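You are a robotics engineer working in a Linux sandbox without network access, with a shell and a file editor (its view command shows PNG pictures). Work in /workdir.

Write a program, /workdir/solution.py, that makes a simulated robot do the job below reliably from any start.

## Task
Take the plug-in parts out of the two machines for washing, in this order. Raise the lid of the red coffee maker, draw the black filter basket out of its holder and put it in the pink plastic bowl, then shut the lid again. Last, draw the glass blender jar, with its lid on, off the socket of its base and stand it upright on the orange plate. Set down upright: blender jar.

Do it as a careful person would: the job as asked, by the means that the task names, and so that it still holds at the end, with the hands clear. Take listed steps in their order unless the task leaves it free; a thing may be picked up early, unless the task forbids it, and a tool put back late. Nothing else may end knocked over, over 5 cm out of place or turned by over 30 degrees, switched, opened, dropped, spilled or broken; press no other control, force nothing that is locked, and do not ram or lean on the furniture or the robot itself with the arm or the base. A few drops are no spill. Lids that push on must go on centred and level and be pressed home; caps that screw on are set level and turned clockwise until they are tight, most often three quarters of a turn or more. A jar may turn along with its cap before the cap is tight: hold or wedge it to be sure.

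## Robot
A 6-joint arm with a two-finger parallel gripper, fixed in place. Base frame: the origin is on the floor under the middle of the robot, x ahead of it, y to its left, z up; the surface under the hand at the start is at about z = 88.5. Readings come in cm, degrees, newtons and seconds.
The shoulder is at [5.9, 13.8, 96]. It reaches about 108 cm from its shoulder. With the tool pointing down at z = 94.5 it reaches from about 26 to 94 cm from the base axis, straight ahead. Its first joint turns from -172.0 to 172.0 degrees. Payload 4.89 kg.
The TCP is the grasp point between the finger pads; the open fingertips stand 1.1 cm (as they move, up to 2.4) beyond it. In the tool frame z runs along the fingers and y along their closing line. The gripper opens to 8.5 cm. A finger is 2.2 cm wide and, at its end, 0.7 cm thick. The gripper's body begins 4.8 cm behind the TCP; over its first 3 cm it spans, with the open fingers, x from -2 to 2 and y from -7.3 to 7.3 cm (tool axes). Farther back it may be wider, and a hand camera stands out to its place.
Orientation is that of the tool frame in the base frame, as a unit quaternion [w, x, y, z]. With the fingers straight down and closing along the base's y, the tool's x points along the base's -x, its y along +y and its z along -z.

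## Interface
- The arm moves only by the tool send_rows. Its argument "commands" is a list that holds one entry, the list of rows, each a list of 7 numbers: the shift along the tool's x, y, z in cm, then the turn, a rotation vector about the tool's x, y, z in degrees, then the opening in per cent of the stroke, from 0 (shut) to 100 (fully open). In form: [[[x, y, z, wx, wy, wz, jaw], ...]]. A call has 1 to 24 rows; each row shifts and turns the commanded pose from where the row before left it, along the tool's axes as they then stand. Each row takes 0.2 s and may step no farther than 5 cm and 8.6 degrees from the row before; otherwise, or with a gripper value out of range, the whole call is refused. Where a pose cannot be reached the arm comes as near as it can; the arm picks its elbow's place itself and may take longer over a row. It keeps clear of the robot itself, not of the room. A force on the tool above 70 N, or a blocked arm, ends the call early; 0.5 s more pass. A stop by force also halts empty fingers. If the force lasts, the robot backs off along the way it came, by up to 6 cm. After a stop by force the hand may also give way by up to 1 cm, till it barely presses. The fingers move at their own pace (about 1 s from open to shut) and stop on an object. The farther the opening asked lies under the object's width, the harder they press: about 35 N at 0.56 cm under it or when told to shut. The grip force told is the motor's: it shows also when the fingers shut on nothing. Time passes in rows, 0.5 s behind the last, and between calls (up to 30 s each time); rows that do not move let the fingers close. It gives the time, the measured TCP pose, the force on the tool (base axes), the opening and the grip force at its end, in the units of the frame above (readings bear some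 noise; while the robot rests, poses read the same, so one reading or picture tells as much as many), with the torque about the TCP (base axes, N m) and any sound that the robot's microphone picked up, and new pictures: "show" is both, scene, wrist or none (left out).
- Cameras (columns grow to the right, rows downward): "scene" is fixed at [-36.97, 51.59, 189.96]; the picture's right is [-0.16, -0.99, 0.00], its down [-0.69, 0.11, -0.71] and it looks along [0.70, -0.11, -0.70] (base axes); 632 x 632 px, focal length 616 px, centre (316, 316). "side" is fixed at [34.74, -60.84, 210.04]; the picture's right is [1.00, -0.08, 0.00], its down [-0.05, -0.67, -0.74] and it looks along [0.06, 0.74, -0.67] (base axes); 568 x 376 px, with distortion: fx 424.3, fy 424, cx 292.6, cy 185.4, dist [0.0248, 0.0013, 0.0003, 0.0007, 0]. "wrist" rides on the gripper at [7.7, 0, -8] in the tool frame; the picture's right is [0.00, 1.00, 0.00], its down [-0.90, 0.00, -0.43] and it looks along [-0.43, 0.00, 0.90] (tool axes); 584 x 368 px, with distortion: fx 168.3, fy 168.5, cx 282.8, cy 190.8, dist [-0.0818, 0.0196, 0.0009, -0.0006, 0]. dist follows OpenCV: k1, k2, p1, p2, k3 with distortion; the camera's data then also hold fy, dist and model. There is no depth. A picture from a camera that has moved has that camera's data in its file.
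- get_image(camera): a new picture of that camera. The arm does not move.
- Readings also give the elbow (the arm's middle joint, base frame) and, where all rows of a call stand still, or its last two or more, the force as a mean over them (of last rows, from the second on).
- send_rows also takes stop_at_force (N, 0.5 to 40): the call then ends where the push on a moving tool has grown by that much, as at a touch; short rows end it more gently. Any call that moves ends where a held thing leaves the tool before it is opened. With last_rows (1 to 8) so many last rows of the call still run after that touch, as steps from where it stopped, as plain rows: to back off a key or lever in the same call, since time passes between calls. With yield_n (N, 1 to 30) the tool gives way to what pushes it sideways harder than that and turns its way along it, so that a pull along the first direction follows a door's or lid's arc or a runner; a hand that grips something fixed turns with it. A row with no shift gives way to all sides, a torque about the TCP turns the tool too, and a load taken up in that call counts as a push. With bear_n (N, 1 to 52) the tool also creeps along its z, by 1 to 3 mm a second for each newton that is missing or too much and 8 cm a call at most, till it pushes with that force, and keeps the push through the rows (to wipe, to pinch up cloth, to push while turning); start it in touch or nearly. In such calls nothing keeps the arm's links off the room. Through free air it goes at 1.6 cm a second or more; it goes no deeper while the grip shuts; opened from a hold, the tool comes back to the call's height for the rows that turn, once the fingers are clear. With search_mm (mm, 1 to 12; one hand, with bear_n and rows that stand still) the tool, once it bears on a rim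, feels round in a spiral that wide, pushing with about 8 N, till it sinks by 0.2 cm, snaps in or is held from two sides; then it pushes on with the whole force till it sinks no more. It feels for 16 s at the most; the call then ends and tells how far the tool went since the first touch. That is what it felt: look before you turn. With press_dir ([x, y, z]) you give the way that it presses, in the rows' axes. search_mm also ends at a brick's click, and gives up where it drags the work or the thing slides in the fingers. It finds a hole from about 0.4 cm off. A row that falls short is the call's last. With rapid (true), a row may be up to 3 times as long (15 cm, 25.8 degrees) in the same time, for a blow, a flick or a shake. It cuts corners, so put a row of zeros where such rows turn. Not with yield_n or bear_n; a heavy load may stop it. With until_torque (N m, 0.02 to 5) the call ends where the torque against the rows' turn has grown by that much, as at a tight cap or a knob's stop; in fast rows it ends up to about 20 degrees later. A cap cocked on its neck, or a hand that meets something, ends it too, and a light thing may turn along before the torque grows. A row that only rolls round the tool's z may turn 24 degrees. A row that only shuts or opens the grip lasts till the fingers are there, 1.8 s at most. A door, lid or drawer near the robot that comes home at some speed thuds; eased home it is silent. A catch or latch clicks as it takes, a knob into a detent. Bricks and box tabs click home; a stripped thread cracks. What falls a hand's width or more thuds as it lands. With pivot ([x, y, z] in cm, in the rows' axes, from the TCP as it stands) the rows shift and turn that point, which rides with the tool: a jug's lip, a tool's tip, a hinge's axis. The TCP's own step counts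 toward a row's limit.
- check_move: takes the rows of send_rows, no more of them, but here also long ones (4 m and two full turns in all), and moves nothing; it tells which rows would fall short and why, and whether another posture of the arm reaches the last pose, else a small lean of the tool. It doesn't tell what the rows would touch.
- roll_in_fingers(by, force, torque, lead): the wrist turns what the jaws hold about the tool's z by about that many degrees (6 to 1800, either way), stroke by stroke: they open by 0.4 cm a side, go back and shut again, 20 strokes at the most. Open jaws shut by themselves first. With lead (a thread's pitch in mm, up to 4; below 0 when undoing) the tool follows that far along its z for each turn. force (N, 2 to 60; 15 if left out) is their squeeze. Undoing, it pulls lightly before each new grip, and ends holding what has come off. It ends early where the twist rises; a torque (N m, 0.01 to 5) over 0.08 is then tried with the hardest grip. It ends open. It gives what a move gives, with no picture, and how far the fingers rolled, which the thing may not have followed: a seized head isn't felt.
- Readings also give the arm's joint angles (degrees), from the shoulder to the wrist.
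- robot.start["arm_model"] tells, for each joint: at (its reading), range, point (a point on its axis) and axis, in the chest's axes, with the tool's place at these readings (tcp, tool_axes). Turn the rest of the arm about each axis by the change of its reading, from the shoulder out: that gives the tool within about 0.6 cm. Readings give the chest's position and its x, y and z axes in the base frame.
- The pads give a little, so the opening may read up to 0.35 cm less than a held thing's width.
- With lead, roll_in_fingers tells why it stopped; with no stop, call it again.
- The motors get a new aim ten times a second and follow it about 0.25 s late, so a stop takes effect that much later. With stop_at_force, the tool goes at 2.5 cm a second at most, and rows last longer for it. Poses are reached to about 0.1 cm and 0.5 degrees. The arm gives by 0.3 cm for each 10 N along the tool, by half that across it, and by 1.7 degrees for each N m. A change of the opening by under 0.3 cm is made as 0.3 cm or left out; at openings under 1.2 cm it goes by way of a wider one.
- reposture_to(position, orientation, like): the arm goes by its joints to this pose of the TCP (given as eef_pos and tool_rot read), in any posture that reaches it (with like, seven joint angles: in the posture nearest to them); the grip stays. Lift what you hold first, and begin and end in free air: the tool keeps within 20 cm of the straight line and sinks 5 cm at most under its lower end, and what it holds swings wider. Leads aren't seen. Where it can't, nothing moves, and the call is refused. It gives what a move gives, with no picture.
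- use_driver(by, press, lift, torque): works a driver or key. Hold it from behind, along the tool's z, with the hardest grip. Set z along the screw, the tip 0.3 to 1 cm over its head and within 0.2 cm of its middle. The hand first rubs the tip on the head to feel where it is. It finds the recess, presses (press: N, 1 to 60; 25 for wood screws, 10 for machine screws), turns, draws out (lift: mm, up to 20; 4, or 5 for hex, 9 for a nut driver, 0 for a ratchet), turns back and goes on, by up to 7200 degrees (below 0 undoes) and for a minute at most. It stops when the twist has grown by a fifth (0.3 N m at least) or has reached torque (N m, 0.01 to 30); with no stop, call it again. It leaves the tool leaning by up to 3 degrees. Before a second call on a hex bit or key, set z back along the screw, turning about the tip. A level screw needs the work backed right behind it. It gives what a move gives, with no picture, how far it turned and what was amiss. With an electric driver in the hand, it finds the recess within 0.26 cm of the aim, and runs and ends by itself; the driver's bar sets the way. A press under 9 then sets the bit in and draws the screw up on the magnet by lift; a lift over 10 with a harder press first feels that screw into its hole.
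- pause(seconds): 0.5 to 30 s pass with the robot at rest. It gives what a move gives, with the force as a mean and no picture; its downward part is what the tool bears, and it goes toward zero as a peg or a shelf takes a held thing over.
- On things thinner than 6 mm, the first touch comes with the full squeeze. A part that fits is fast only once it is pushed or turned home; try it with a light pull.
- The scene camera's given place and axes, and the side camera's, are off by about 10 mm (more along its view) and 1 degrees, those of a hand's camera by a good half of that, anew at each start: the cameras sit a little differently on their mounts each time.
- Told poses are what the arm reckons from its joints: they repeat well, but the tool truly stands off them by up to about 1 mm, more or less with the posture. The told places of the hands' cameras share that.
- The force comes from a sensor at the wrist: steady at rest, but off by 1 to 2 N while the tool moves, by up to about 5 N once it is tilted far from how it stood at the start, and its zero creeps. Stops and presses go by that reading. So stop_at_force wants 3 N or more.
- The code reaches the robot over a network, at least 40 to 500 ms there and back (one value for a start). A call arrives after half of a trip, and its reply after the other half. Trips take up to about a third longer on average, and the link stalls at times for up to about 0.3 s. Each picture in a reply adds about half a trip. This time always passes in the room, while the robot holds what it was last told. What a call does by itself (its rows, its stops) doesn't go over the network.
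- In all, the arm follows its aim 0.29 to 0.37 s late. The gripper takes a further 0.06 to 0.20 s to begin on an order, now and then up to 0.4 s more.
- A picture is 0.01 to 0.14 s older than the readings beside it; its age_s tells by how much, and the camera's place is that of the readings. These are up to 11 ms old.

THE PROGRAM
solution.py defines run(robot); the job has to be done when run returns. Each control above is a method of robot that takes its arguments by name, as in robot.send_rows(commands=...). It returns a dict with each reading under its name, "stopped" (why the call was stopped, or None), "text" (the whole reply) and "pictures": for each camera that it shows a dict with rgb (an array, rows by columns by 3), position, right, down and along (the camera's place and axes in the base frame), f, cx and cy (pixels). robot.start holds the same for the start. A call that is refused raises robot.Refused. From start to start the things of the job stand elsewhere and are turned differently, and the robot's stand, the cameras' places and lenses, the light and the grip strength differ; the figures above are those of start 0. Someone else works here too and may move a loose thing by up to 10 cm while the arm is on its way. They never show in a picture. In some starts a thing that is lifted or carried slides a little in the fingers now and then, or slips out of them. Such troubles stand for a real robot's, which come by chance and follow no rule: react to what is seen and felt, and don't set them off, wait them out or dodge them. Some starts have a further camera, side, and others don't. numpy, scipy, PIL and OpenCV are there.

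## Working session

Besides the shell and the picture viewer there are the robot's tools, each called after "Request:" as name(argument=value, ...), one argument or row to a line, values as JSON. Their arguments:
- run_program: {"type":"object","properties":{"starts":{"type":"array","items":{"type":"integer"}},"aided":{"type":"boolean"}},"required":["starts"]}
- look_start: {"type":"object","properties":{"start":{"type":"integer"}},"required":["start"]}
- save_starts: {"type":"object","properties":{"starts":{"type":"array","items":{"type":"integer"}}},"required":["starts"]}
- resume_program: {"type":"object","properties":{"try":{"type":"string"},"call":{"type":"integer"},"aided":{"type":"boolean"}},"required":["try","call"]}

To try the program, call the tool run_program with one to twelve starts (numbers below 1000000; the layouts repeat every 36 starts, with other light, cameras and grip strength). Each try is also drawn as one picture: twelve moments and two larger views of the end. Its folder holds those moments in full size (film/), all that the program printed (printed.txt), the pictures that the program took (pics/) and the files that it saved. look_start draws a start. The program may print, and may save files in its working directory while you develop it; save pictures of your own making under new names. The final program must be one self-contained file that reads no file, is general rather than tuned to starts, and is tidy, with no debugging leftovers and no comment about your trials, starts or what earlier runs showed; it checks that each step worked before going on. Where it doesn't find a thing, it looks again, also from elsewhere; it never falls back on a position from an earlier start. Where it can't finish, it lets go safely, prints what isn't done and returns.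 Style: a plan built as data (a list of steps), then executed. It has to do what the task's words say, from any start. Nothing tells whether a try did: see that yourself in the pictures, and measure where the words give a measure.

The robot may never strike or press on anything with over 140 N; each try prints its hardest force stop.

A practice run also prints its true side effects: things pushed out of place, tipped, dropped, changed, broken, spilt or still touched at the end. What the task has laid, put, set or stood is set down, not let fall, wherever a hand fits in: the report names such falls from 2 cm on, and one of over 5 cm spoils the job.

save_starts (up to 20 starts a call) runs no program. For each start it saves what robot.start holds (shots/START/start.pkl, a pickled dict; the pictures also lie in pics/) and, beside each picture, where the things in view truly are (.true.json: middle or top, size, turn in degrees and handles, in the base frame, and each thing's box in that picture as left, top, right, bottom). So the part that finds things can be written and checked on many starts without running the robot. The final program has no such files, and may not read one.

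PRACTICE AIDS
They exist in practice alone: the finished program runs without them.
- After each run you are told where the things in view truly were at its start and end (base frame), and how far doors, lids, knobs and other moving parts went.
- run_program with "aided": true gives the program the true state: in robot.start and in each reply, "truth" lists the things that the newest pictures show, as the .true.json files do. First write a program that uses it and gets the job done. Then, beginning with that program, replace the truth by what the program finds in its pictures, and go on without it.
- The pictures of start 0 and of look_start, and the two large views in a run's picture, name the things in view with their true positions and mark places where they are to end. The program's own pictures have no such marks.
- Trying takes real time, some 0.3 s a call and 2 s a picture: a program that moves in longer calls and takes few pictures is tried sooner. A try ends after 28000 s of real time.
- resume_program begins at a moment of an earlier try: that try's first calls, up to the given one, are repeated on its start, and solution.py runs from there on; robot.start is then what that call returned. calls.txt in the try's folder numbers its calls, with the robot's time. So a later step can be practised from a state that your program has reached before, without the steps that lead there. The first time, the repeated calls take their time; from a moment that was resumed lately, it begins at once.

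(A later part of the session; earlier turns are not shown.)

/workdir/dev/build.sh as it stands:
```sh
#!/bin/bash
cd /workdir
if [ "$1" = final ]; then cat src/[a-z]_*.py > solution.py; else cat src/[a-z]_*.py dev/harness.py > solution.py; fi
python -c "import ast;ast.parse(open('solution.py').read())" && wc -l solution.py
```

Request:
run_program(
  starts=[108002,108005,108009,108012,108014,108017,108020,108023,108025,108029,108031,108034],
  aided=false,
)

```text
start 108002: the program ran to its end; ended at 266 s after 125 calls; force stops 0; side effects: none; picture: runs/038_start108002/film.png
truly, at the start (base frame, cm): coffee maker lid middle [73.4, 47.7, 120.2], turned to 8.8 degrees (shut 0.0, open 82.0); filter basket middle [71.4, 45.2, 113.0], turned -39.0 degrees; plastic bowl middle [39.5, 13.2, 91.8], turned -20.0 degrees; blender jar middle [39.7, 85.3, 113.8], turned 153.0 degrees; plastic plate middle [18.7, 41.5, 89.5], turned -45.0 degrees
truly, at the end (base frame, cm): coffee maker lid middle [73.2, 47.6, 118.7], turned to -0.0 degrees (shut 0.0, open 82.0); filter basket middle [39.4, 13.2, 94.1], turned 2.0 degrees; plastic bowl middle [39.5, 13.2, 91.8], turned -20.0 degrees; blender jar middle [18.0, 43.3, 101.0], turned 133.0 degrees; plastic plate middle [18.7, 41.5, 89.5], turned -45.0 degrees; blender lid middle [19.2, 42.0, 113.6], turned -48.0 degrees; blender rotor middle [19.3, 42.0, 92.7], turned to 0.0 degrees (shut 0.0, open 360.0); coffee carafe middle [68.2, 45.9, 99.6], turned 167.0 degrees; moka pot top middle [58.7, 66.1, 102.9], turned 15.0 degrees; coffee maker switch middle [64.2, 40.0, 90.3], slid to -0.0 (shut 0.0, open 0.3); moka pot middle [56.8, 65.5, 92.5], turned 15.0 degrees
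truly, parts that move: coffee maker lid turns from 0 (shut) to 82 (open) degrees: 8.8 at the start, -0 to 79 on the way, -0 at the end; coffee maker switch slides from 0 (shut) to 3 (open) mm: -0 at the start, -0 to -0 on the way, -0 at the end; blender dial turns from 0 (shut) to 120 (open) degrees: 0 at the start, 0 to 0 on the way, 0 at the end; microwave power dial turns from 0 (shut) to 140 (open) degrees: 0 at the start, 0 to 0 on the way, 0 at the end; blender rotor turns from 0 (shut) to 360 (open) degrees: 0 at the start, 0 to 0 on the way, 0 at the end; squeezer arm turns from 0 (shut) to 130 (open) degrees: 0 at the start, 0 to 0 on the way, 0 at the end; sandwich maker lid turns from 0 (shut) to 100 (open) degrees: -0 at the start, -0 to -0 on the way, -0 at the end; cutlery chest upper drawer slides from 0 (shut) to 380 (open) mm: 0 at the start, 0 to 0 on the way, 0 at the end
Done: bring the hand down to the counter
Done: find the machines, the bowl and the plate
Done: measure the coffee maker
Done: raise the coffee maker's lid
Done: put the filter basket in the bowl
Done: shut the coffee maker's lid
Done: stand the blender jar on the plate

start 108005: the program ran to its end; ended at 241 s after 117 calls; force stops 0; side effects: none; picture: runs/038_start108005/film.png
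truly, at the start (base frame, cm): coffee maker lid middle [90.6, -18.2, 120.2], turned to 8.8 degrees (shut 0.0, open 82.0); filter basket middle [87.5, -18.5, 113.0], turned -84.0 degrees; plastic bowl middle [64.0, -20.9, 91.8], turned 70.0 degrees; blender jar middle [93.4, 32.3, 113.8], turned 108.0 degrees; plastic plate middle [44.5, 4.9, 89.5], turned 9.0 degrees
truly, at the end (base frame, cm): coffee maker lid middle [90.4, -18.2, 118.7], turned to -0.0 degrees (shut 0.0, open 82.0); filter basket middle [64.1, -20.9, 94.1], turned -84.0 degrees; plastic bowl middle [64.0, -20.9, 91.8], turned 70.0 degrees; blender jar middle [45.6, 6.9, 101.0], turned 66.0 degrees; plastic plate middle [44.5, 4.9, 89.5], turned 9.0 degrees; blender lid middle [44.9, 5.2, 113.6], turned -114.0 degrees; blender rotor middle [44.9, 5.2, 92.7], turned to 0.0 degrees (shut 0.0, open 360.0); coffee carafe middle [85.7, -15.8, 99.6], turned 122.0 degrees; coffee maker switch middle [78.6, -17.1, 90.3], slid to -0.0 (shut 0.0, open 0.3)
truly, parts that move: coffee maker lid turns from 0 (shut) to 82 (open) degrees: 8.8 at the start, -0 to 78.9 on the way, -0 at the end; microwave power dial turns from 0 (shut) to 140 (open) degrees: 0 at the start, 0 to 0 on the way, 0 at the end; coffee maker switch slides from 0 (shut) to 3 (open) mm: -0 at the start, -0 to -0 on the way, -0 at the end; squeezer arm turns from 0 (shut) to 130 (open) degrees: 0 at the start, 0 to 0 on the way, 0 at the end; sandwich maker lid turns from 0 (shut) to 100 (open) degrees: -0 at the start, -0 to -0 on the way, -0 at the end; blender dial turns from 0 (shut) to 120 (open) degrees: 0 at the start, 0 to 0 on the way, 0 at the end; blender rotor turns from 0 (shut) to 360 (open) degrees: 0 at the start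, 0 to 0 on the way, 0 at the end; microwave time dial turns from 0 (shut) to 240 (open) degrees: -0 at the start, -0 to -0 on the way, -0 at the end
Done: bring the hand down to the counter
Done: find the machines, the bowl and the plate
Done: measure the coffee maker
Done: raise the coffee maker's lid
Done: put the filter basket in the bowl
Done: shut the coffee maker's lid
Done: stand the blender jar on the plate

start 108009: the program ran to its end; ended at 246 s after 117 calls; force stops 0; side effects: none; picture: runs/038_start108009/film.png
truly, at the start (base frame, cm): coffee maker lid middle [44.1, -69.9, 120.2], turned to 8.8 degrees (shut 0.0, open 82.0); filter basket middle [41.7, -67.9, 113.0], turned -129.0 degrees; plastic bowl middle [14.4, -53.2, 91.8], turned 160.0 degrees; blender jar middle [81.8, -36.2, 113.8], turned 63.0 degrees; plastic plate middle [33.9, -21.8, 89.5], turned 138.0 degrees; microwave door middle [83.4, 4.7, 102.5], turned to 0.0 degrees (shut 0.0, open 95.0)
truly, at the end (base frame, cm): coffee maker lid middle [44.0, -69.8, 118.7], turned to -0.0 degrees (shut 0.0, open 82.0); filter basket middle [14.4, -53.1, 94.1], turned 131.0 degrees; plastic bowl middle [14.4, -53.2, 91.8], turned 160.0 degrees; blender jar middle [36.0, -21.5, 101.0], turned 22.0 degrees; plastic plate middle [33.9, -21.8, 89.5], turned 138.0 degrees; blender lid middle [34.2, -22.2, 113.6], turned -158.0 degrees; coffee carafe middle [42.3, -64.8, 99.6], turned 76.0 degrees; blender rotor middle [34.3, -22.2, 92.7], turned to 0.0 degrees (shut 0.0, open 360.0); coffee maker switch middle [36.5, -60.7, 90.3], slid to -0.0 (shut 0.0, open 0.3); moka pot top middle [62.5, -55.2, 102.9], turned -75.0 degrees; coffee maker middle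 [43.3, -69.3, 103.3], turned -129.0 degrees
truly, parts that move: coffee maker lid turns from 0 (shut) to 82 (open) degrees: 8.8 at the start, -0 to 79.6 on the way, -0 at the end; microwave door turns from 0 (shut) to 95 (open) degrees: 0 at the start, 0 to 0 on the way, 0 at the end; microwave power dial turns from 0 (shut) to 140 (open) degrees: 0 at the start, 0 to 0 on the way, 0 at the end; microwave time dial turns from 0 (shut) to 240 (open) degrees: -0 at the start, -0 to -0 on the way, -0 at the end; corner cupboard right door turns from 0 (shut) to 100 (open) degrees: 0 at the start, 0 to 0 on the way, 0 at the end; blender dial turns from 0 (shut) to 120 (open) degrees: 0 at the start, 0 to 0 on the way, 0 at the end; blender rotor turns from 0 (shut) to 360 (open) degrees: 0 at the start, 0 to 0 on the way, 0 at the end; microwave start button slides from 0 (shut) to 3 (open) mm: -0 at the start, -0 to -0 on the way, -0 at the end
Done: bring the hand down to the counter
Done: find the machines, the bowl and the plate
Done: measure the coffee maker
Done: raise the coffee maker's lid
Done: put the filter basket in the bowl
Done: shut the coffee maker's lid
Done: stand the blender jar on the plate

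start 108012: the program ran to its end; ended at 274 s after 115 calls; force stops 0; side effects: none; picture: runs/038_start108012/film.png
truly, at the start (base frame, cm): coffee maker lid middle [85.6, -18.2, 120.2], turned to 8.8 degrees (shut 0.0, open 82.0); filter basket middle [82.5, -18.5, 113.0], turned -84.0 degrees; plastic bowl middle [49.9, -28.2, 91.8], turned -14.0 degrees; blender jar middle [88.4, 32.3, 113.8], turned 108.0 degrees; plastic plate middle [58.3, 20.9, 89.5], turned -172.0 degrees; crockery cupboard middle door middle [53.1, -8.7, 178.5], turned to 70.0 degrees (shut 0.0, open 100.0)
truly, at the end (base frame, cm): coffee maker lid middle [85.4, -18.1, 118.7], turned to -0.0 degrees (shut 0.0, open 82.0); filter basket middle [49.9, -28.3, 94.1], turned -83.0 degrees; plastic bowl middle [49.9, -28.2, 91.8], turned -14.0 degrees; blender jar middle [58.1, 23.0, 101.0], turned 109.0 degrees; plastic plate middle [58.3, 20.9, 89.5], turned -172.0 degrees; blender lid middle [58.7, 21.2, 113.6], turned -71.0 degrees; blender rotor middle [58.7, 21.3, 92.7], turned to 0.0 degrees (shut 0.0, open 360.0); coffee carafe middle [80.6, -15.8, 99.6], turned 122.0 degrees; moka pot top middle [88.2, 5.2, 102.9], turned -30.0 degrees; coffee maker switch middle [73.6, -17.1, 90.3], slid to -0.0 (shut 0.0, open 0.3); moka pot middle [86.5, 6.2, 92.5], turned -30.0 degrees; coffee maker middle [84.5, -18.2, 103.3], turned -83.0 degrees; strainer middle [99.5, 2.1, 119.7], turned -90.0 degrees; blender dial middle [81.8, 28.2, 94.9], turned to 0.0 degrees (shut 0.0, open 120.0)
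truly, parts that move: coffee maker lid turns from 0 (shut) to 82 (open) degrees: 8.8 at the start, -0 to 79.6 on the way, -0 at the end; crockery cupboard middle door turns from 0 (shut) to 100 (open) degrees: 70 at the start, 70 to 70 on the way, 70 at the end; coffee maker switch slides from 0 (shut) to 3 (open) mm: -0 at the start, -0 to -0 on the way, -0 at the end; microwave power dial turns from 0 (shut) to 140 (open) degrees: 0 at the start, 0 to 0 on the way, 0 at the end; microwave time dial turns from 0 (shut) to 240 (open) degrees: -0 at the start, -0 to -0 on the way, -0 at the end; microwave door turns from 0 (shut) to 95 (open) degrees: 0 at the start, 0 to 0 on the way, 0 at the end; blender dial turns from 0 (shut) to 120 (open) degrees: 0 at the start, 0 to 0 on the way, 0 at the end; squeezer arm turns from 0 (shut) to 130 (open) degrees: 0 at the start, 0 to 0 on the way, 0 at the end
Done: bring the hand down to the counter
Done: find the machines, the bowl and the plate
Done: measure the coffee maker
Done: raise the coffee maker's lid
Done: put the filter basket in the bowl
Done: shut the coffee maker's lid
Done: stand the blender jar on the plate

start 108014: the program ran to its end; ended at 264 s after 115 calls; force stops 0; side effects: none; picture: runs/038_start108014/film.png
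truly, at the start (base frame, cm): coffee maker lid middle [90.6, -18.2, 120.2], turned to 8.8 degrees (shut 0.0, open 82.0); filter basket middle [87.5, -18.5, 113.0], turned -84.0 degrees; plastic bowl middle [49.5, -29.6, 91.8], turned -166.0 degrees; blender jar middle [93.4, 32.3, 113.8], turned 108.0 degrees; plastic plate middle [53.1, 9.8, 89.5], turned 119.0 degrees; crockery cupboard middle door middle [58.1, -8.7, 178.5], turned to 70.0 degrees (shut 0.0, open 100.0)
truly, at the end (base frame, cm): coffee maker lid middle [90.4, -18.1, 118.7], turned to -0.0 degrees (shut 0.0, open 82.0); filter basket middle [49.5, -29.5, 94.1], turned -83.0 degrees; plastic bowl middle [49.5, -29.6, 91.8], turned -166.0 degrees; blender jar middle [54.0, 11.5, 101.0], turned 79.0 degrees; plastic plate middle [53.1, 9.8, 89.5], turned 119.0 degrees; blender lid middle [53.6, 9.7, 113.6], turned -101.0 degrees; blender rotor middle [53.6, 9.7, 92.7], turned to 0.0 degrees (shut 0.0, open 360.0); coffee carafe middle [85.6, -15.8, 99.6], turned 122.0 degrees; coffee maker switch middle [78.6, -17.1, 90.3], slid to -0.0 (shut 0.0, open 0.3); moka pot top middle [93.2, 5.2, 102.9], turned -30.0 degrees; coffee maker middle [89.6, -18.2, 103.3], turned -83.0 degrees
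truly, parts that move: coffee maker lid turns from 0 (shut) to 82 (open) degrees: 8.8 at the start, -0 to 78.8 on the way, -0 at the end; crockery cupboard middle door turns from 0 (shut) to 100 (open) degrees: 70 at the start, 70 to 70 on the way, 70 at the end; microwave power dial turns from 0 (shut) to 140 (open) degrees: 0 at the start, 0 to 0 on the way, 0 at the end; coffee maker switch slides from 0 (shut) to 3 (open) mm: -0 at the start, -0 to -0 on the way, -0 at the end; squeezer arm turns from 0 (shut) to 130 (open) degrees: 0 at the start, 0 to 0 on the way, 0 at the end; cutlery chest upper drawer slides from 0 (shut) to 380 (open) mm: 0 at the start, 0 to 0 on the way, 0 at the end; blender dial turns from 0 (shut) to 120 (open) degrees: 0 at the start, 0 to 0 on the way, 0 at the end; blender rotor turns from 0 (shut) to 360 (open) degrees: 0 at the start, 0 to 0 on the way, 0 at the end
Done: bring the hand down to the counter
Done: find the machines, the bowl and the plate
Done: measure the coffee maker
Done: raise the coffee maker's lid
Done: put the filter basket in the bowl
Done: shut the coffee maker's lid
Done: stand the blender jar on the plate

start 108017: the program ran to its end; ended at 258 s after 117 calls; force stops 0; side effects: none; picture: runs/038_start108017/film.png
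truly, at the start (base frame, cm): coffee maker lid middle [85.6, -13.2, 120.2], turned to 8.8 degrees (shut 0.0, open 82.0); filter basket middle [82.5, -13.5, 113.0], turned -84.0 degrees; plastic bowl middle [56.0, -28.7, 91.8], turned -44.0 degrees; blender jar middle [88.4, 37.3, 113.8], turned 108.0 degrees; plastic plate middle [48.5, 7.7, 89.5], turned -65.0 degrees
truly, at the end (base frame, cm): coffee maker lid middle [85.5, -13.2, 118.7], turned to -0.0 degrees (shut 0.0, open 82.0); filter basket middle [55.8, -28.8, 94.1], turned -84.0 degrees; plastic bowl middle [55.9, -28.7, 91.8], turned -45.0 degrees; blender jar middle [49.7, 8.9, 101.0], turned 69.0 degrees; plastic plate middle [48.5, 7.7, 89.5], turned -65.0 degrees; blender lid middle [49.1, 7.2, 113.6], turned -111.0 degrees; blender rotor middle [49.1, 7.2, 92.7], turned to 0.0 degrees (shut 0.0, open 360.0); coffee carafe middle [80.8, -10.8, 99.6], turned 121.0 degrees; coffee maker switch middle [73.8, -12.0, 90.3], slid to -0.0 (shut 0.0, open 0.3); coffee maker middle [84.7, -13.3, 103.3], turned -84.0 degrees; moka pot top middle [88.2, 10.2, 102.9], turned -30.0 degrees
truly, parts that move: coffee maker lid turns from 0 (shut) to 82 (open) degrees: 8.8 at the start, -0 to 79.4 on the way, -0 at the end; blender dial turns from 0 (shut) to 120 (open) degrees: 0 at the start, 0 to 0 on the way, 0 at the end; microwave power dial turns from 0 (shut) to 140 (open) degrees: 0 at the start, 0 to 0 on the way, 0 at the end; coffee maker switch slides from 0 (shut) to 3 (open) mm: -0 at the start, -0 to -0 on the way, -0 at the end; squeezer arm turns from 0 (shut) to 130 (open) degrees: 0 at the start, 0 to 0 on the way, 0 at the end; sandwich maker lid turns from 0 (shut) to 100 (open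) degrees: -0 at the start, -0 to -0 on the way, -0 at the end; sandwich maker switch slides from 0 (shut) to 3 (open) mm: -0 at the start, -0 to -0 on the way, -0 at the end; cutlery chest upper drawer slides from 0 (shut) to 380 (open) mm: 0 at the start, 0 to 0 on the way, 0 at the end
Done: bring the hand down to the counter
Done: find the machines, the bowl and the plate
Done: measure the coffee maker
Done: raise the coffee maker's lid
Done: put the filter basket in the bowl
Done: shut the coffee maker's lid
Done: stand the blender jar on the plate

start 108020: the program ran to its end; ended at 254 s after 117 calls; force stops 0; side effects: none; picture: runs/038_start108020/film.png
truly, at the start (base frame, cm): coffee maker lid middle [47.7, -66.3, 120.2], turned to 8.8 degrees (shut 0.0, open 82.0); filter basket middle [45.2, -64.3, 113.0], turned -129.0 degrees; plastic bowl middle [19.0, -50.0, 91.8], turned -114.0 degrees; blender jar middle [85.3, -32.6, 113.8], turned 63.0 degrees; plastic plate middle [56.1, -19.3, 89.5], turned 153.0 degrees; microwave door middle [86.9, 8.3, 102.5], turned to 0.0 degrees (shut 0.0, open 95.0)
truly, at the end (base frame, cm): coffee maker lid middle [47.5, -66.1, 118.7], turned to -0.0 degrees (shut 0.0, open 82.0); filter basket middle [19.1, -49.8, 94.1], turned 152.0 degrees; plastic bowl middle [19.1, -49.9, 91.8], turned -115.0 degrees; blender jar middle [57.4, -18.1, 101.0], turned 59.0 degrees; plastic plate middle [56.1, -19.3, 89.5], turned 153.0 degrees; blender lid middle [56.5, -19.7, 113.6], turned -121.0 degrees; moka pot top middle [66.1, -51.6, 102.9], turned -75.0 degrees; blender rotor middle [56.5, -19.7, 92.7], turned to 0.0 degrees (shut 0.0, open 360.0); coffee carafe middle [45.8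, -61.1, 99.6], turned 77.0 degrees; coffee maker switch middle [39.8, -57.1, 90.3], slid to -0.0 (shut 0.0, open 0.3); moka pot middle [65.5, -49.7, 92.5], turned -75.0 degrees; strainer middle [71.8, -61.8, 119.7], turned -135.0 degrees; coffee maker middle [46.8, -65.6, 103.3], turned -128.0 degrees; blender dial middle [77.8, -30.9, 94.9], turned to 0.0 degrees (shut 0.0, open 120.0); strainer middle [82.5, -51.2, 119.1], turned -135.0 degrees; side plate middle [63.3, -54.1, 156.1], turned -45.0 degrees
truly, parts that move: coffee maker lid turns from 0 (shut) to 82 (open) degrees: 8.8 at the start, -0 to 79.1 on the way, -0 at the end; microwave door turns from 0 (shut) to 95 (open) degrees: 0 at the start, 0 to 0 on the way, 0 at the end; microwave power dial turns from 0 (shut) to 140 (open) degrees: 0 at the start, 0 to 0 on the way, 0 at the end; microwave time dial turns from 0 (shut) to 240 (open) degrees: -0 at the start, -0 to -0 on the way, -0 at the end; blender dial turns from 0 (shut) to 120 (open) degrees: 0 at the start, 0 to 0 on the way, 0 at the end; blender rotor turns from 0 (shut) to 360 (open) degrees: 0 at the start, 0 to 0 on the way, 0 at the end; oven knob turns from 0 (shut) to 190 (open) degrees: 0 at the start, 0 to 0 on the way, 0 at the end; coffee maker switch slides from 0 (shut) to 3 (open) mm: -0 at the start, -0 to -0 on the way, -0 at the end
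Done: bring the hand down to the counter
Done: find the machines, the bowl and the plate
Done: measure the coffee maker
Done: raise the coffee maker's lid
Done: put the filter basket in the bowl
Done: shut the coffee maker's lid
Done: stand the blender jar on the plate

start 108023: the program ran to its end; ended at 290 s after 117 calls; force stops 0; side effects: none; picture: runs/038_start108023/film.png
truly, at the start (base frame, cm): coffee maker lid middle [85.6, -18.2, 120.2], turned to 8.8 degrees (shut 0.0, open 82.0); filter basket middle [82.5, -18.5, 113.0], turned -84.0 degrees; plastic bowl middle [58.4, -22.1, 91.8], turned -8.0 degrees; blender jar middle [88.4, 32.3, 113.8], turned 108.0 degrees; plastic plate middle [42.8, 19.5, 89.5], turned -116.0 degrees
truly, at the end (base frame, cm): coffee maker lid middle [85.4, -18.1, 118.7], turned to -0.0 degrees (shut 0.0, open 82.0); filter basket middle [58.3, -22.1, 94.1], turned -83.0 degrees; plastic bowl middle [58.4, -22.1, 91.8], turned -8.0 degrees; blender jar middle [43.1, 21.4, 101.0], turned 86.0 degrees; plastic plate middle [42.8, 19.5, 89.5], turned -116.0 degrees; blender lid middle [43.0, 19.5, 113.6], turned -94.0 degrees; blender rotor middle [43.0, 19.5, 92.7], turned to 0.0 degrees (shut 0.0, open 360.0); moka pot top middle [88.2, 5.2, 102.9], turned -30.0 degrees; coffee carafe middle [80.6, -15.8, 99.6], turned 122.0 degrees; coffee maker switch middle [73.6, -17.1, 90.3], slid to -0.0 (shut 0.0, open 0.3); moka pot middle [86.5, 6.2, 92.5], turned -30.0 degrees; blender dial middle [81.8, 28.2, 94.9], turned to 0.0 degrees (shut 0.0, open 120.0)
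truly, parts that move: coffee maker lid turns from 0 (shut) to 82 (open) degrees: 8.8 at the start, -0 to 78 on the way, -0 at the end; microwave power dial turns from 0 (shut) to 140 (open) degrees: 0 at the start, 0 to 0 on the way, 0 at the end; microwave time dial turns from 0 (shut) to 240 (open) degrees: -0 at the start, -0 to -0 on the way, -0 at the end; microwave door turns from 0 (shut) to 95 (open) degrees: 0 at the start, 0 to 0 on the way, 0 at the end; blender dial turns from 0 (shut) to 120 (open) degrees: 0 at the start, 0 to 0 on the way, 0 at the end; coffee maker switch slides from 0 (shut) to 3 (open) mm: -0 at the start, -0 to -0 on the way, -0 at the end; squeezer arm turns from 0 (shut) to 130 (open) degrees: 0 at the start, 0 to 0 on the way, 0 at the end; sandwich maker lid turns from 0 (shut) to 100 (open) degrees: -0 at the start, -0 to -0 on the way, -0 at the end
Done: bring the hand down to the counter
Done: find the machines, the bowl and the plate
Done: measure the coffee maker
Done: raise the coffee maker's lid
Done: put the filter basket in the bowl
Done: shut the coffee maker's lid
Done: stand the blender jar on the plate

start 108025: the program ran to its end; ended at 342 s after 165 calls; force stops 0; side effects: none; picture: runs/038_start108025/film.png
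truly, at the start (base frame, cm): coffee maker lid middle [85.6, -23.2, 120.2], turned to 8.8 degrees (shut 0.0, open 82.0); filter basket middle [82.5, -23.5, 113.0], turned -84.0 degrees; plastic bowl middle [37.4, -7.8, 91.8], turned 161.0 degrees; blender jar middle [88.4, 27.3, 113.8], turned 108.0 degrees; plastic plate middle [56.0, 22.4, 89.5], turned 73.0 degrees; blender lid middle [89.0, 25.5, 126.4], turned -72.0 degrees; microwave power dial middle [72.5, 40.1, 106.3], turned to 0.0 degrees (shut 0.0, open 140.0); moka pot top middle [88.2, 0.2, 102.9], turned -30.0 degrees
truly, at the end (base frame, cm): coffee maker lid middle [85.4, -23.1, 118.7], turned to -0.0 degrees (shut 0.0, open 82.0); filter basket middle [37.4, -7.7, 94.1], turned -44.0 degrees; plastic bowl middle [37.4, -7.8, 91.8], turned 161.0 degrees; blender jar middle [55.7, 24.4, 101.0], turned 105.0 degrees; plastic plate middle [56.0, 22.4, 89.5], turned 73.0 degrees; blender lid middle [56.1, 22.6, 113.6], turned -76.0 degrees; blender rotor middle [56.1, 22.6, 92.7], turned to 0.0 degrees (shut 0.0, open 360.0); moka pot top middle [88.2, 0.2, 102.9], turned -30.0 degrees; coffee carafe middle [80.6, -20.8, 99.6], turned 122.0 degrees; blender dial middle [81.8, 23.2, 94.9], turned to 0.0 degrees (shut 0.0, open 120.0); moka pot middle [86.5, 1.2, 92.5], turned -30.0 degrees; coffee maker switch middle [73.6, -22.1, 90.3], slid to -0.0 (shut 0.0, open 0.3); microwave power dial middle [72.5, 40.1, 106.3], turned to 0.0 degrees (shut 0.0, open 140.0); strainer middle [99.5, -2.9, 119.7], turned -90.0 degrees; strainer middle [99.6, 12.1, 119.1], turned -90.0 degrees
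truly, parts that move: coffee maker lid turns from 0 (shut) to 82 (open) degrees: 8.8 at the start, -0 to 79 on the way, -0 at the end; microwave power dial turns from 0 (shut) to 140 (open) degrees: 0 at the start, 0 to 0 on the way, 0 at the end; blender dial turns from 0 (shut) to 120 (open) degrees: 0 at the start, 0 to 0 on the way, 0 at the end; microwave time dial turns from 0 (shut) to 240 (open) degrees: -0 at the start, -0 to -0 on the way, -0 at the end; blender rotor turns from 0 (shut) to 360 (open) degrees: 0 at the start, 0 to 0 on the way, 0 at the end; microwave door turns from 0 (shut) to 95 (open) degrees: 0 at the start, 0 to 0 on the way, 0 at the end; corner cupboard right door turns from 0 (shut) to 100 (open) degrees: 0 at the start, 0 to 0 on the way, 0 at the end; coffee maker switch slides from 0 (shut) to 3 (open) mm: -0 at the start, -0 to -0 on the way, -0 at the end
Done: bring the hand down to the counter
Done: find the machines, the bowl and the plate
Done: measure the coffee maker
Done: raise the coffee maker's lid
put the filter basket in the bowl: what was held has left the fingers
put the filter basket in the bowl: what was held has left the fingers
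put the filter basket in the bowl: what was held has left the fingers
put the filter basket in the bowl: what was held has left the fingers
Done: put the filter basket in the bowl
Done: shut the coffee maker's lid
Done: stand the blender jar on the plate

start 108029: the program ran to its end; ended at 251 s after 119 calls; force stops 0; side effects: none; picture: runs/038_start108029/film.png
truly, at the start (base frame, cm): coffee maker lid middle [80.6, -23.2, 120.2], turned to 8.8 degrees (shut 0.0, open 82.0); filter basket middle [77.5, -23.5, 113.0], turned -84.0 degrees; plastic bowl middle [36.5, -32.5, 91.8], turned 168.0 degrees; blender jar middle [83.4, 27.3, 113.8], turned 108.0 degrees; plastic plate middle [44.7, 1.1, 89.5], turned 31.0 degrees; microwave power dial middle [67.5, 40.1, 106.3], turned to 0.0 degrees (shut 0.0, open 140.0); microwave time dial middle [67.5, 40.1, 100.0], turned to -0.0 degrees (shut 0.0, open 240.0); microwave door middle [55.6, 57.3, 102.5], turned to 0.0 degrees (shut 0.0, open 95.0)
truly, at the end (base frame, cm): coffee maker lid middle [80.4, -23.1, 118.7], turned to -0.0 degrees (shut 0.0, open 82.0); filter basket middle [36.4, -32.6, 94.1], turned -83.0 degrees; plastic bowl middle [36.5, -32.5, 91.8], turned 168.0 degrees; blender jar middle [46.2, 2.7, 101.0], turned 66.0 degrees; plastic plate middle [44.7, 1.1, 89.5], turned 31.0 degrees; blender lid middle [45.5, 1.0, 113.6], turned -114.0 degrees; coffee carafe middle [75.6, -20.8, 99.6], turned 122.0 degrees; blender rotor middle [45.5, 1.0, 92.7], turned to 0.0 degrees (shut 0.0, open 360.0); coffee maker switch middle [68.6, -22.1, 90.3], slid to -0.0 (shut 0.0, open 0.3); coffee maker middle [79.6, -23.2, 103.3], turned -83.0 degrees; moka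 pot top middle [83.2, 0.2, 102.9], turned -30.0 degrees
truly, parts that move: coffee maker lid turns from 0 (shut) to 82 (open) degrees: 8.8 at the start, -0 to 79.3 on the way, -0 at the end; microwave power dial turns from 0 (shut) to 140 (open) degrees: 0 at the start, 0 to 0 on the way, 0 at the end; microwave time dial turns from 0 (shut) to 240 (open) degrees: -0 at the start, -0 to -0 on the way, -0 at the end; microwave door turns from 0 (shut) to 95 (open) degrees: 0 at the start, 0 to 0 on the way, 0 at the end; microwave stop button slides from 0 (shut) to 3 (open) mm: -0 at the start, -0 to -0 on the way, -0 at the end; microwave start button slides from 0 (shut) to 3 (open) mm: -0 at the start, -0 to -0 on the way, -0 at the end; blender dial turns from 0 (shut) to 120 (open) degrees: 0 at the start, 0 to 0 on the way, 0 at the end; blender rotor turns from 0 (shut) to 360 (open) degrees: 0 at the start, 0 to 0 on the way, 0 at the end
Done: bring the hand down to the counter
Done: find the machines, the bowl and the plate
Done: measure the coffee maker
Done: raise the coffee maker's lid
Done: put the filter basket in the bowl
Done: shut the coffee maker's lid
Done: stand the blender jar on the plate

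start 108031: the program ran to its end; ended at 262 s after 117 calls; force stops 0; side effects: none; picture: runs/038_start108031/film.png
truly, at the start (base frame, cm): coffee maker lid middle [80.6, -23.2, 120.2], turned to 8.8 degrees (shut 0.0, open 82.0); filter basket middle [77.5, -23.5, 113.0], turned -84.0 degrees; plastic bowl middle [50.7, -43.2, 91.8], turned 52.0 degrees; blender jar middle [83.4, 27.3, 113.8], turned 108.0 degrees; plastic plate middle [51.8, 21.7, 89.5], turned -75.0 degrees; coffee cup middle [73.8, 17.8, 158.8], turned -99.0 degrees
truly, at the end (base frame, cm): coffee maker lid middle [80.4, -23.1, 118.7], turned to -0.0 degrees (shut 0.0, open 82.0); filter basket middle [50.8, -43.1, 94.1], turned -84.0 degrees; plastic bowl middle [50.7, -43.2, 91.8], turned 52.0 degrees; blender jar middle [51.5, 23.3, 101.0], turned 97.0 degrees; plastic plate middle [51.8, 21.7, 89.5], turned -75.0 degrees; blender lid middle [51.8, 21.4, 113.6], turned -83.0 degrees; moka pot top middle [83.2, 0.2, 102.9], turned -30.0 degrees; blender rotor middle [51.8, 21.5, 92.7], turned to 0.0 degrees (shut 0.0, open 360.0); coffee carafe middle [75.6, -20.8, 99.6], turned 122.0 degrees; moka pot middle [81.5, 1.2, 92.5], turned -30.0 degrees; blender dial middle [76.8, 23.2, 94.9], turned to 0.0 degrees (shut 0.0, open 120.0); strainer middle [94.5, -2.9, 119.7], turned -90.0 degrees; strainer middle [94.6, 12.1, 119.1], turned -90.0 degrees; coffee maker switch middle [68.6, -22.1, 90.3], slid to -0.0 (shut 0.0, open 0.3); microwave power dial middle [67.5, 40.1, 106.3], turned to 0.0 degrees (shut 0.0, open 140.0); coffee maker middle [79.6, -23.2, 103.3], turned -83.0 degrees
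truly, parts that move: coffee maker lid turns from 0 (shut) to 82 (open) degrees: 8.8 at the start, -0 to 78.7 on the way, -0 at the end; microwave power dial turns from 0 (shut) to 140 (open) degrees: 0 at the start, 0 to 0 on the way, 0 at the end; microwave time dial turns from 0 (shut) to 240 (open) degrees: -0 at the start, -0 to -0 on the way, -0 at the end; microwave stop button slides from 0 (shut) to 3 (open) mm: -0 at the start, -0 to -0 on the way, -0 at the end; microwave start button slides from 0 (shut) to 3 (open) mm: -0 at the start, -0 to -0 on the way, -0 at the end; microwave door turns from 0 (shut) to 95 (open) degrees: 0 at the start, 0 to 0 on the way, 0 at the end; blender dial turns from 0 (shut) to 120 (open) degrees: 0 at the start, 0 to 0 on the way, 0 at the end; blender rotor turns from 0 (shut) to 360 (open) degrees: 0 at the start, 0 to 0 on the way, 0 at the end
Done: bring the hand down to the counter
Done: find the machines, the bowl and the plate
Done: measure the coffee maker
Done: raise the coffee maker's lid
Done: put the filter basket in the bowl
Done: shut the coffee maker's lid
Done: stand the blender jar on the plate

start 108034: the program ran to its end; ended at 231 s after 117 calls; force stops 0; side effects: none; picture: runs/038_start108034/film.png
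truly, at the start (base frame, cm): coffee maker lid middle [80.6, -13.2, 120.2], turned to 8.8 degrees (shut 0.0, open 82.0); filter basket middle [77.5, -13.5, 113.0], turned -84.0 degrees; plastic bowl middle [38.8, -23.5, 91.8], turned -118.0 degrees; blender jar middle [83.4, 37.3, 113.8], turned 108.0 degrees; plastic plate middle [55.9, 26.3, 89.5], turned 122.0 degrees; moka pot top middle [83.2, 10.2, 102.9], turned -30.0 degrees; moka pot middle [81.5, 11.2, 92.5], turned -30.0 degrees; coffee carafe middle [75.8, -10.8, 99.6], turned 121.0 degrees; coffee maker switch middle [68.8, -12.0, 90.3], slid to -0.0 (shut 0.0, open 0.3); blender dial middle [76.8, 33.2, 94.9], turned to 0.0 degrees (shut 0.0, open 120.0); coffee maker middle [79.7, -13.3, 103.3], turned -84.0 degrees; strainer middle [94.5, 7.1, 119.7], turned -90.0 degrees; strainer middle [94.6, 22.1, 119.1], turned -90.0 degrees; blender base middle [84.0, 35.5, 95.8], turned -72.0 degrees; blender lid middle [84.0, 35.5, 126.4], turned -72.0 degrees; coffee maker cord middle [93.2, -12.1, 89.3]
truly, at the end (base frame, cm): coffee maker lid middle [80.3, -13.1, 118.7], turned to -0.0 degrees (shut 0.0, open 82.0); filter basket middle [38.3, -23.7, 94.2], turned -63.0 degrees; plastic bowl middle [38.7, -23.6, 91.8], turned -117.0 degrees; blender jar middle [55.7, 27.8, 101.0], turned 115.0 degrees; plastic plate middle [55.9, 26.3, 89.5], turned 122.0 degrees; blender lid middle [56.5, 26.1, 113.6], turned -65.0 degrees; moka pot top middle [83.2, 10.2, 102.9], turned -30.0 degrees; coffee carafe middle [75.6, -10.8, 99.6], turned 122.0 degrees; blender rotor middle [56.5, 26.1, 92.7], turned to 0.0 degrees (shut 0.0, open 360.0); coffee maker switch middle [68.6, -12.2, 90.3], slid to -0.0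 (shut 0.0, open 0.3); strainer middle [94.5, 7.1, 119.7], turned -90.0 degrees; moka pot middle [81.5, 11.2, 92.5], turned -30.0 degrees; coffee maker middle [79.5, -13.2, 103.3], turned -83.0 degrees; strainer middle [94.6, 22.1, 119.1], turned -90.0 degrees; blender dial middle [76.8, 33.2, 94.9], turned to 0.0 degrees (shut 0.0, open 120.0); side plate middle [83.0, 6.5, 156.1], turned 0.0 degrees
truly, parts that move: coffee maker lid turns from 0 (shut) to 82 (open) degrees: 8.8 at the start, -0 to 78.7 on the way, -0 at the end; coffee maker switch slides from 0 (shut) to 3 (open) mm: -0 at the start, -0 to -0 on the way, -0 at the end; blender dial turns from 0 (shut) to 120 (open) degrees: 0 at the start, 0 to 0 on the way, 0 at the end; microwave power dial turns from 0 (shut) to 140 (open) degrees: 0 at the start, 0 to 0 on the way, 0 at the end; microwave time dial turns from 0 (shut) to 240 (open) degrees: -0 at the start, -0 to -0 on the way, -0 at the end; squeezer arm turns from 0 (shut) to 130 (open) degrees: 0 at the start, 0 to 0 on the way, 0 at the end; cutlery chest upper drawer slides from 0 (shut) to 380 (open) mm: 0 at the start, 0 to 0 on the way, 0 at the end; blender rotor turns from 0 (shut) to 360 (open) degrees: 0 at the start, 0 to 0 on the way, 0 at the end
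Done: bring the hand down to the counter
Done: find the machines, the bowl and the plate
Done: measure the coffee maker
Done: raise the coffee maker's lid
Done: put the filter basket in the bowl
Done: shut the coffee maker's lid
Done: stand the blender jar on the plate
```

```bash
cd /workdir && sed -n 30,100p runs/038_start108025/calls.txt | cut -c1-200; ls runs/038_start108025/pics | head -50
```

```text
30 46.6 s send_rows
31 49.0 s send_rows
32 60.8 s send_rows
33 61.8 s send_rows
34 63.3 s send_rows
35 64.3 s send_rows
36 66.5 s send_rows
37 68.6 s send_rows
38 70.0 s send_rows
39 71.0 s send_rows
40 75.0 s send_rows
41 77.4 s send_rows
42 78.9 s send_rows
43 83.8 s send_rows
44 84.8 s send_rows
45 86.1 s send_rows
46 88.5 s send_rows
47 90.1 s send_rows
48 93.0 s send_rows
49 94.8 s send_rows
50 96.2 s send_rows
51 97.2 s send_rows
52 101.0 s send_rows
53 103.4 s send_rows
54 105.0 s send_rows
55 107.6 s send_rows
56 108.5 s send_rows
57 110.1 s send_rows
58 112.5 s send_rows
59 114.0 s send_rows
60 117.0 s send_rows
61 118.8 s send_rows
62 120.2 s send_rows
63 121.1 s send_rows
64 125.0 s send_rows
65 127.3 s send_rows
66 128.9 s send_rows
67 131.7 s send_rows
68 132.7 s send_rows
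69 134.1 s send_rows
70 136.4 s send_rows
71 138.0 s send_rows
72 141.0 s send_rows
73 142.8 s send_rows
74 144.2 s send_rows
75 145.2 s send_rows
76 149.2 s send_rows
77 151.6 s send_rows
78 153.2 s send_rows
79 156.0 s send_rows
80 156.9 s send_rows
81 158.5 s send_rows
82 160.8 s send_rows
83 162.4 s send_rows
84 165.4 s send_rows
85 167.2 s send_rows
86 168.5 s send_rows
87 169.5 s send_rows
88 173.5 s send_rows
89 175.9 s send_rows
90 177.5 s send_rows
91 183.2 s send_rows
92 185.1 s send_rows
93 188.2 s send_rows
94 189.1 s send_rows
95 190.8 s send_rows
96 192.2 s send_rows
97 193.2 s send_rows
98 194.2 s send_rows
99 197.2 s send_rows
100 200.2 s send_rows
000_scene.json
000_scene.png
000_side.json
000_side.png
000_wrist.json
000_wrist.png
013_wrist.json
013_wrist.png
016_wrist.json
016_wrist.png
019_wrist.json
019_wrist.png
021_wrist.json
021_wrist.png
024_wrist.json
024_wrist.png
028_wrist.json
028_wrist.png
030_wrist.json
030_wrist.png
033_wrist.json
033_wrist.png
036_wrist.json
036_wrist.png
044_wrist.json
044_wrist.png
049_wrist.json
049_wrist.png
065_wrist.json
065_wrist.png
080_wrist.json
080_wrist.png
095_wrist.json
095_wrist.png
110_wrist.json
110_wrist.png
119_wrist.json
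119_wrist.png
122_wrist.json
122_wrist.png
131_wrist.json
131_wrist.png
135_wrist.json
135_wrist.png
144_wrist.json
144_wrist.png
152_wrist.json
152_wrist.png
156_wrist.json
156_wrist.png
```

View /workdir/runs/038_start108025/film.png

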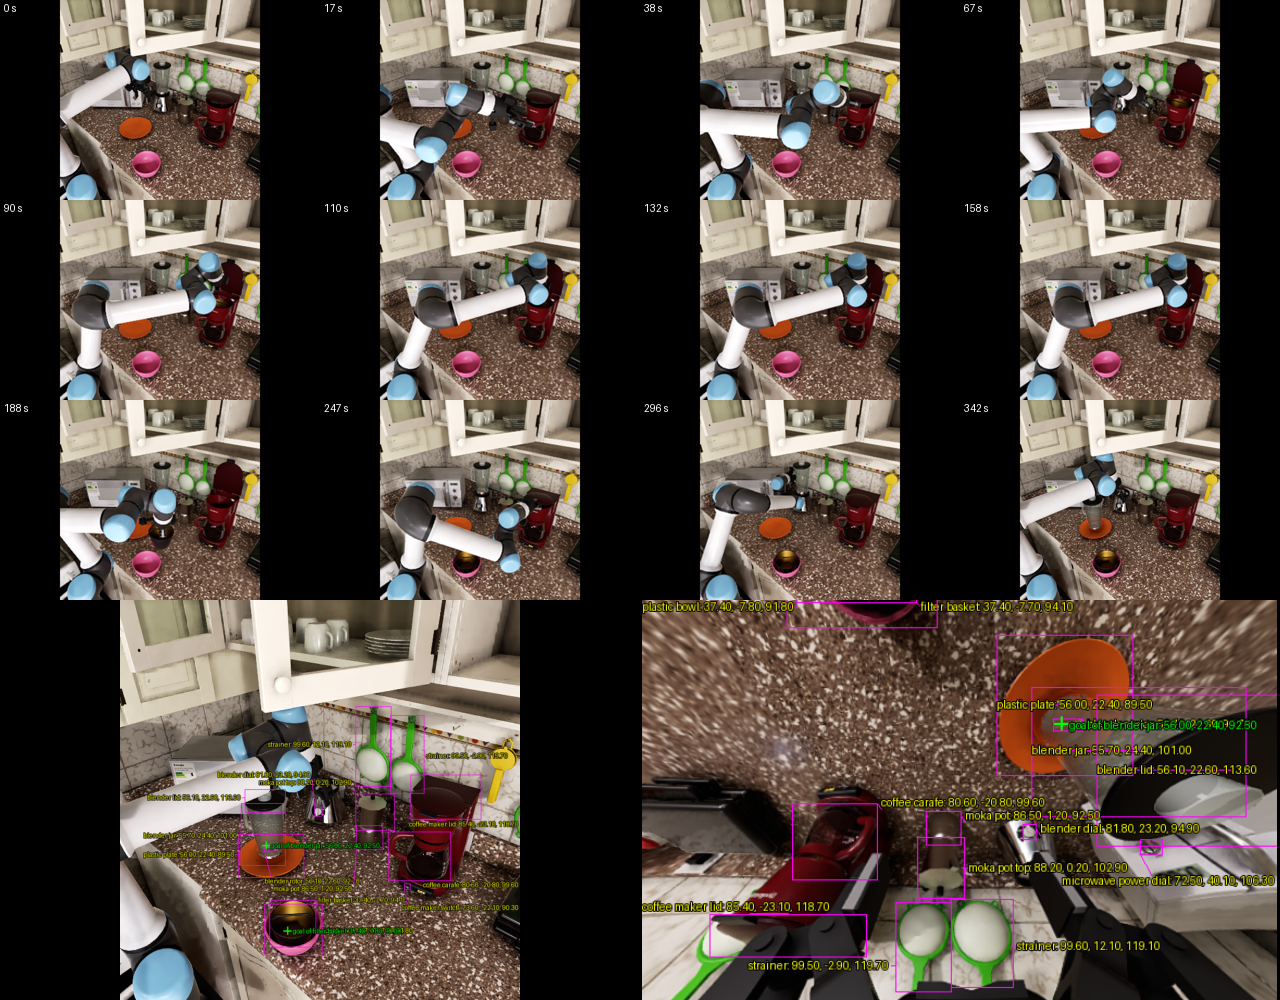

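```bash
cd /workdir && dev/build.sh
```

```text
1249 solution.py
```

Request:
run_program(
  starts=[108025],
  aided=true,
)

```text
start 108025: the program ran to its end; ended at 273 s after 129 calls; force stops 0; side effects: none; picture: runs/039_start108025/film.png
truly, at the start (base frame, cm): coffee maker lid middle [85.6, -23.2, 120.2], turned to 8.8 degrees (shut 0.0, open 82.0); filter basket middle [82.5, -23.5, 113.0], turned -84.0 degrees; plastic bowl middle [37.4, -7.8, 91.8], turned 161.0 degrees; blender jar middle [88.4, 27.3, 113.8], turned 108.0 degrees; plastic plate middle [56.0, 22.4, 89.5], turned 73.0 degrees; blender lid middle [89.0, 25.5, 126.4], turned -72.0 degrees; microwave power dial middle [72.5, 40.1, 106.3], turned to 0.0 degrees (shut 0.0, open 140.0); moka pot top middle [88.2, 0.2, 102.9], turned -30.0 degrees
truly, at the end (base frame, cm): coffee maker lid middle [85.4, -23.1, 118.7], turned to -0.0 degrees (shut 0.0, open 82.0); filter basket middle [37.3, -7.8, 94.1], turned -44.0 degrees; plastic bowl middle [37.4, -7.8, 91.8], turned 161.0 degrees; blender jar middle [55.6, 24.2, 101.0], turned 107.0 degrees; plastic plate middle [56.0, 22.4, 89.5], turned 73.0 degrees; blender lid middle [56.1, 22.4, 113.6], turned -73.0 degrees; blender rotor middle [56.1, 22.4, 92.7], turned to -0.0 degrees (shut 0.0, open 360.0); moka pot top middle [88.2, 0.2, 102.9], turned -30.0 degrees; coffee carafe middle [80.6, -20.8, 99.6], turned 122.0 degrees; blender dial middle [81.8, 23.2, 94.9], turned to 0.0 degrees (shut 0.0, open 120.0); moka pot middle [86.5, 1.2, 92.5], turned -30.0 degrees; coffee maker switch middle [73.6, -22.1, 90.3], slid to -0.0 (shut 0.0, open 0.3); microwave power dial middle [72.5, 40.1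, 106.3], turned to 0.0 degrees (shut 0.0, open 140.0); strainer middle [99.5, -2.9, 119.7], turned -90.0 degrees; strainer middle [99.6, 12.1, 119.1], turned -90.0 degrees
truly, parts that move: coffee maker lid turns from 0 (shut) to 82 (open) degrees: 8.8 at the start, -0 to 78.9 on the way, -0 at the end; microwave power dial turns from 0 (shut) to 140 (open) degrees: 0 at the start, 0 to 0 on the way, 0 at the end; blender dial turns from 0 (shut) to 120 (open) degrees: 0 at the start, 0 to 0 on the way, 0 at the end; microwave time dial turns from 0 (shut) to 240 (open) degrees: -0 at the start, -0 to -0 on the way, -0 at the end; blender rotor turns from 0 (shut) to 360 (open) degrees: 0 at the start, 0 to 0 on the way, -0 at the end; microwave door turns from 0 (shut) to 95 (open) degrees: 0 at the start, 0 to 0 on the way, 0 at the end; corner cupboard right door turns from 0 (shut) to 100 (open) degrees: 0 at the start, 0 to 0 on the way, 0 at the end; coffee maker switch slides from 0 (shut) to 3 (open) mm: -0 at the start, -0 to -0 on the way, -0 at the end
Done: bring the hand down to the counter
Done: find the machines, the bowl and the plate
Done: measure the coffee maker
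Done: raise the coffee maker's lid
put the filter basket in the bowl: what was held has left the fingers
Done: put the filter basket in the bowl
Done: shut the coffee maker's lid
Done: stand the blender jar on the plate
```

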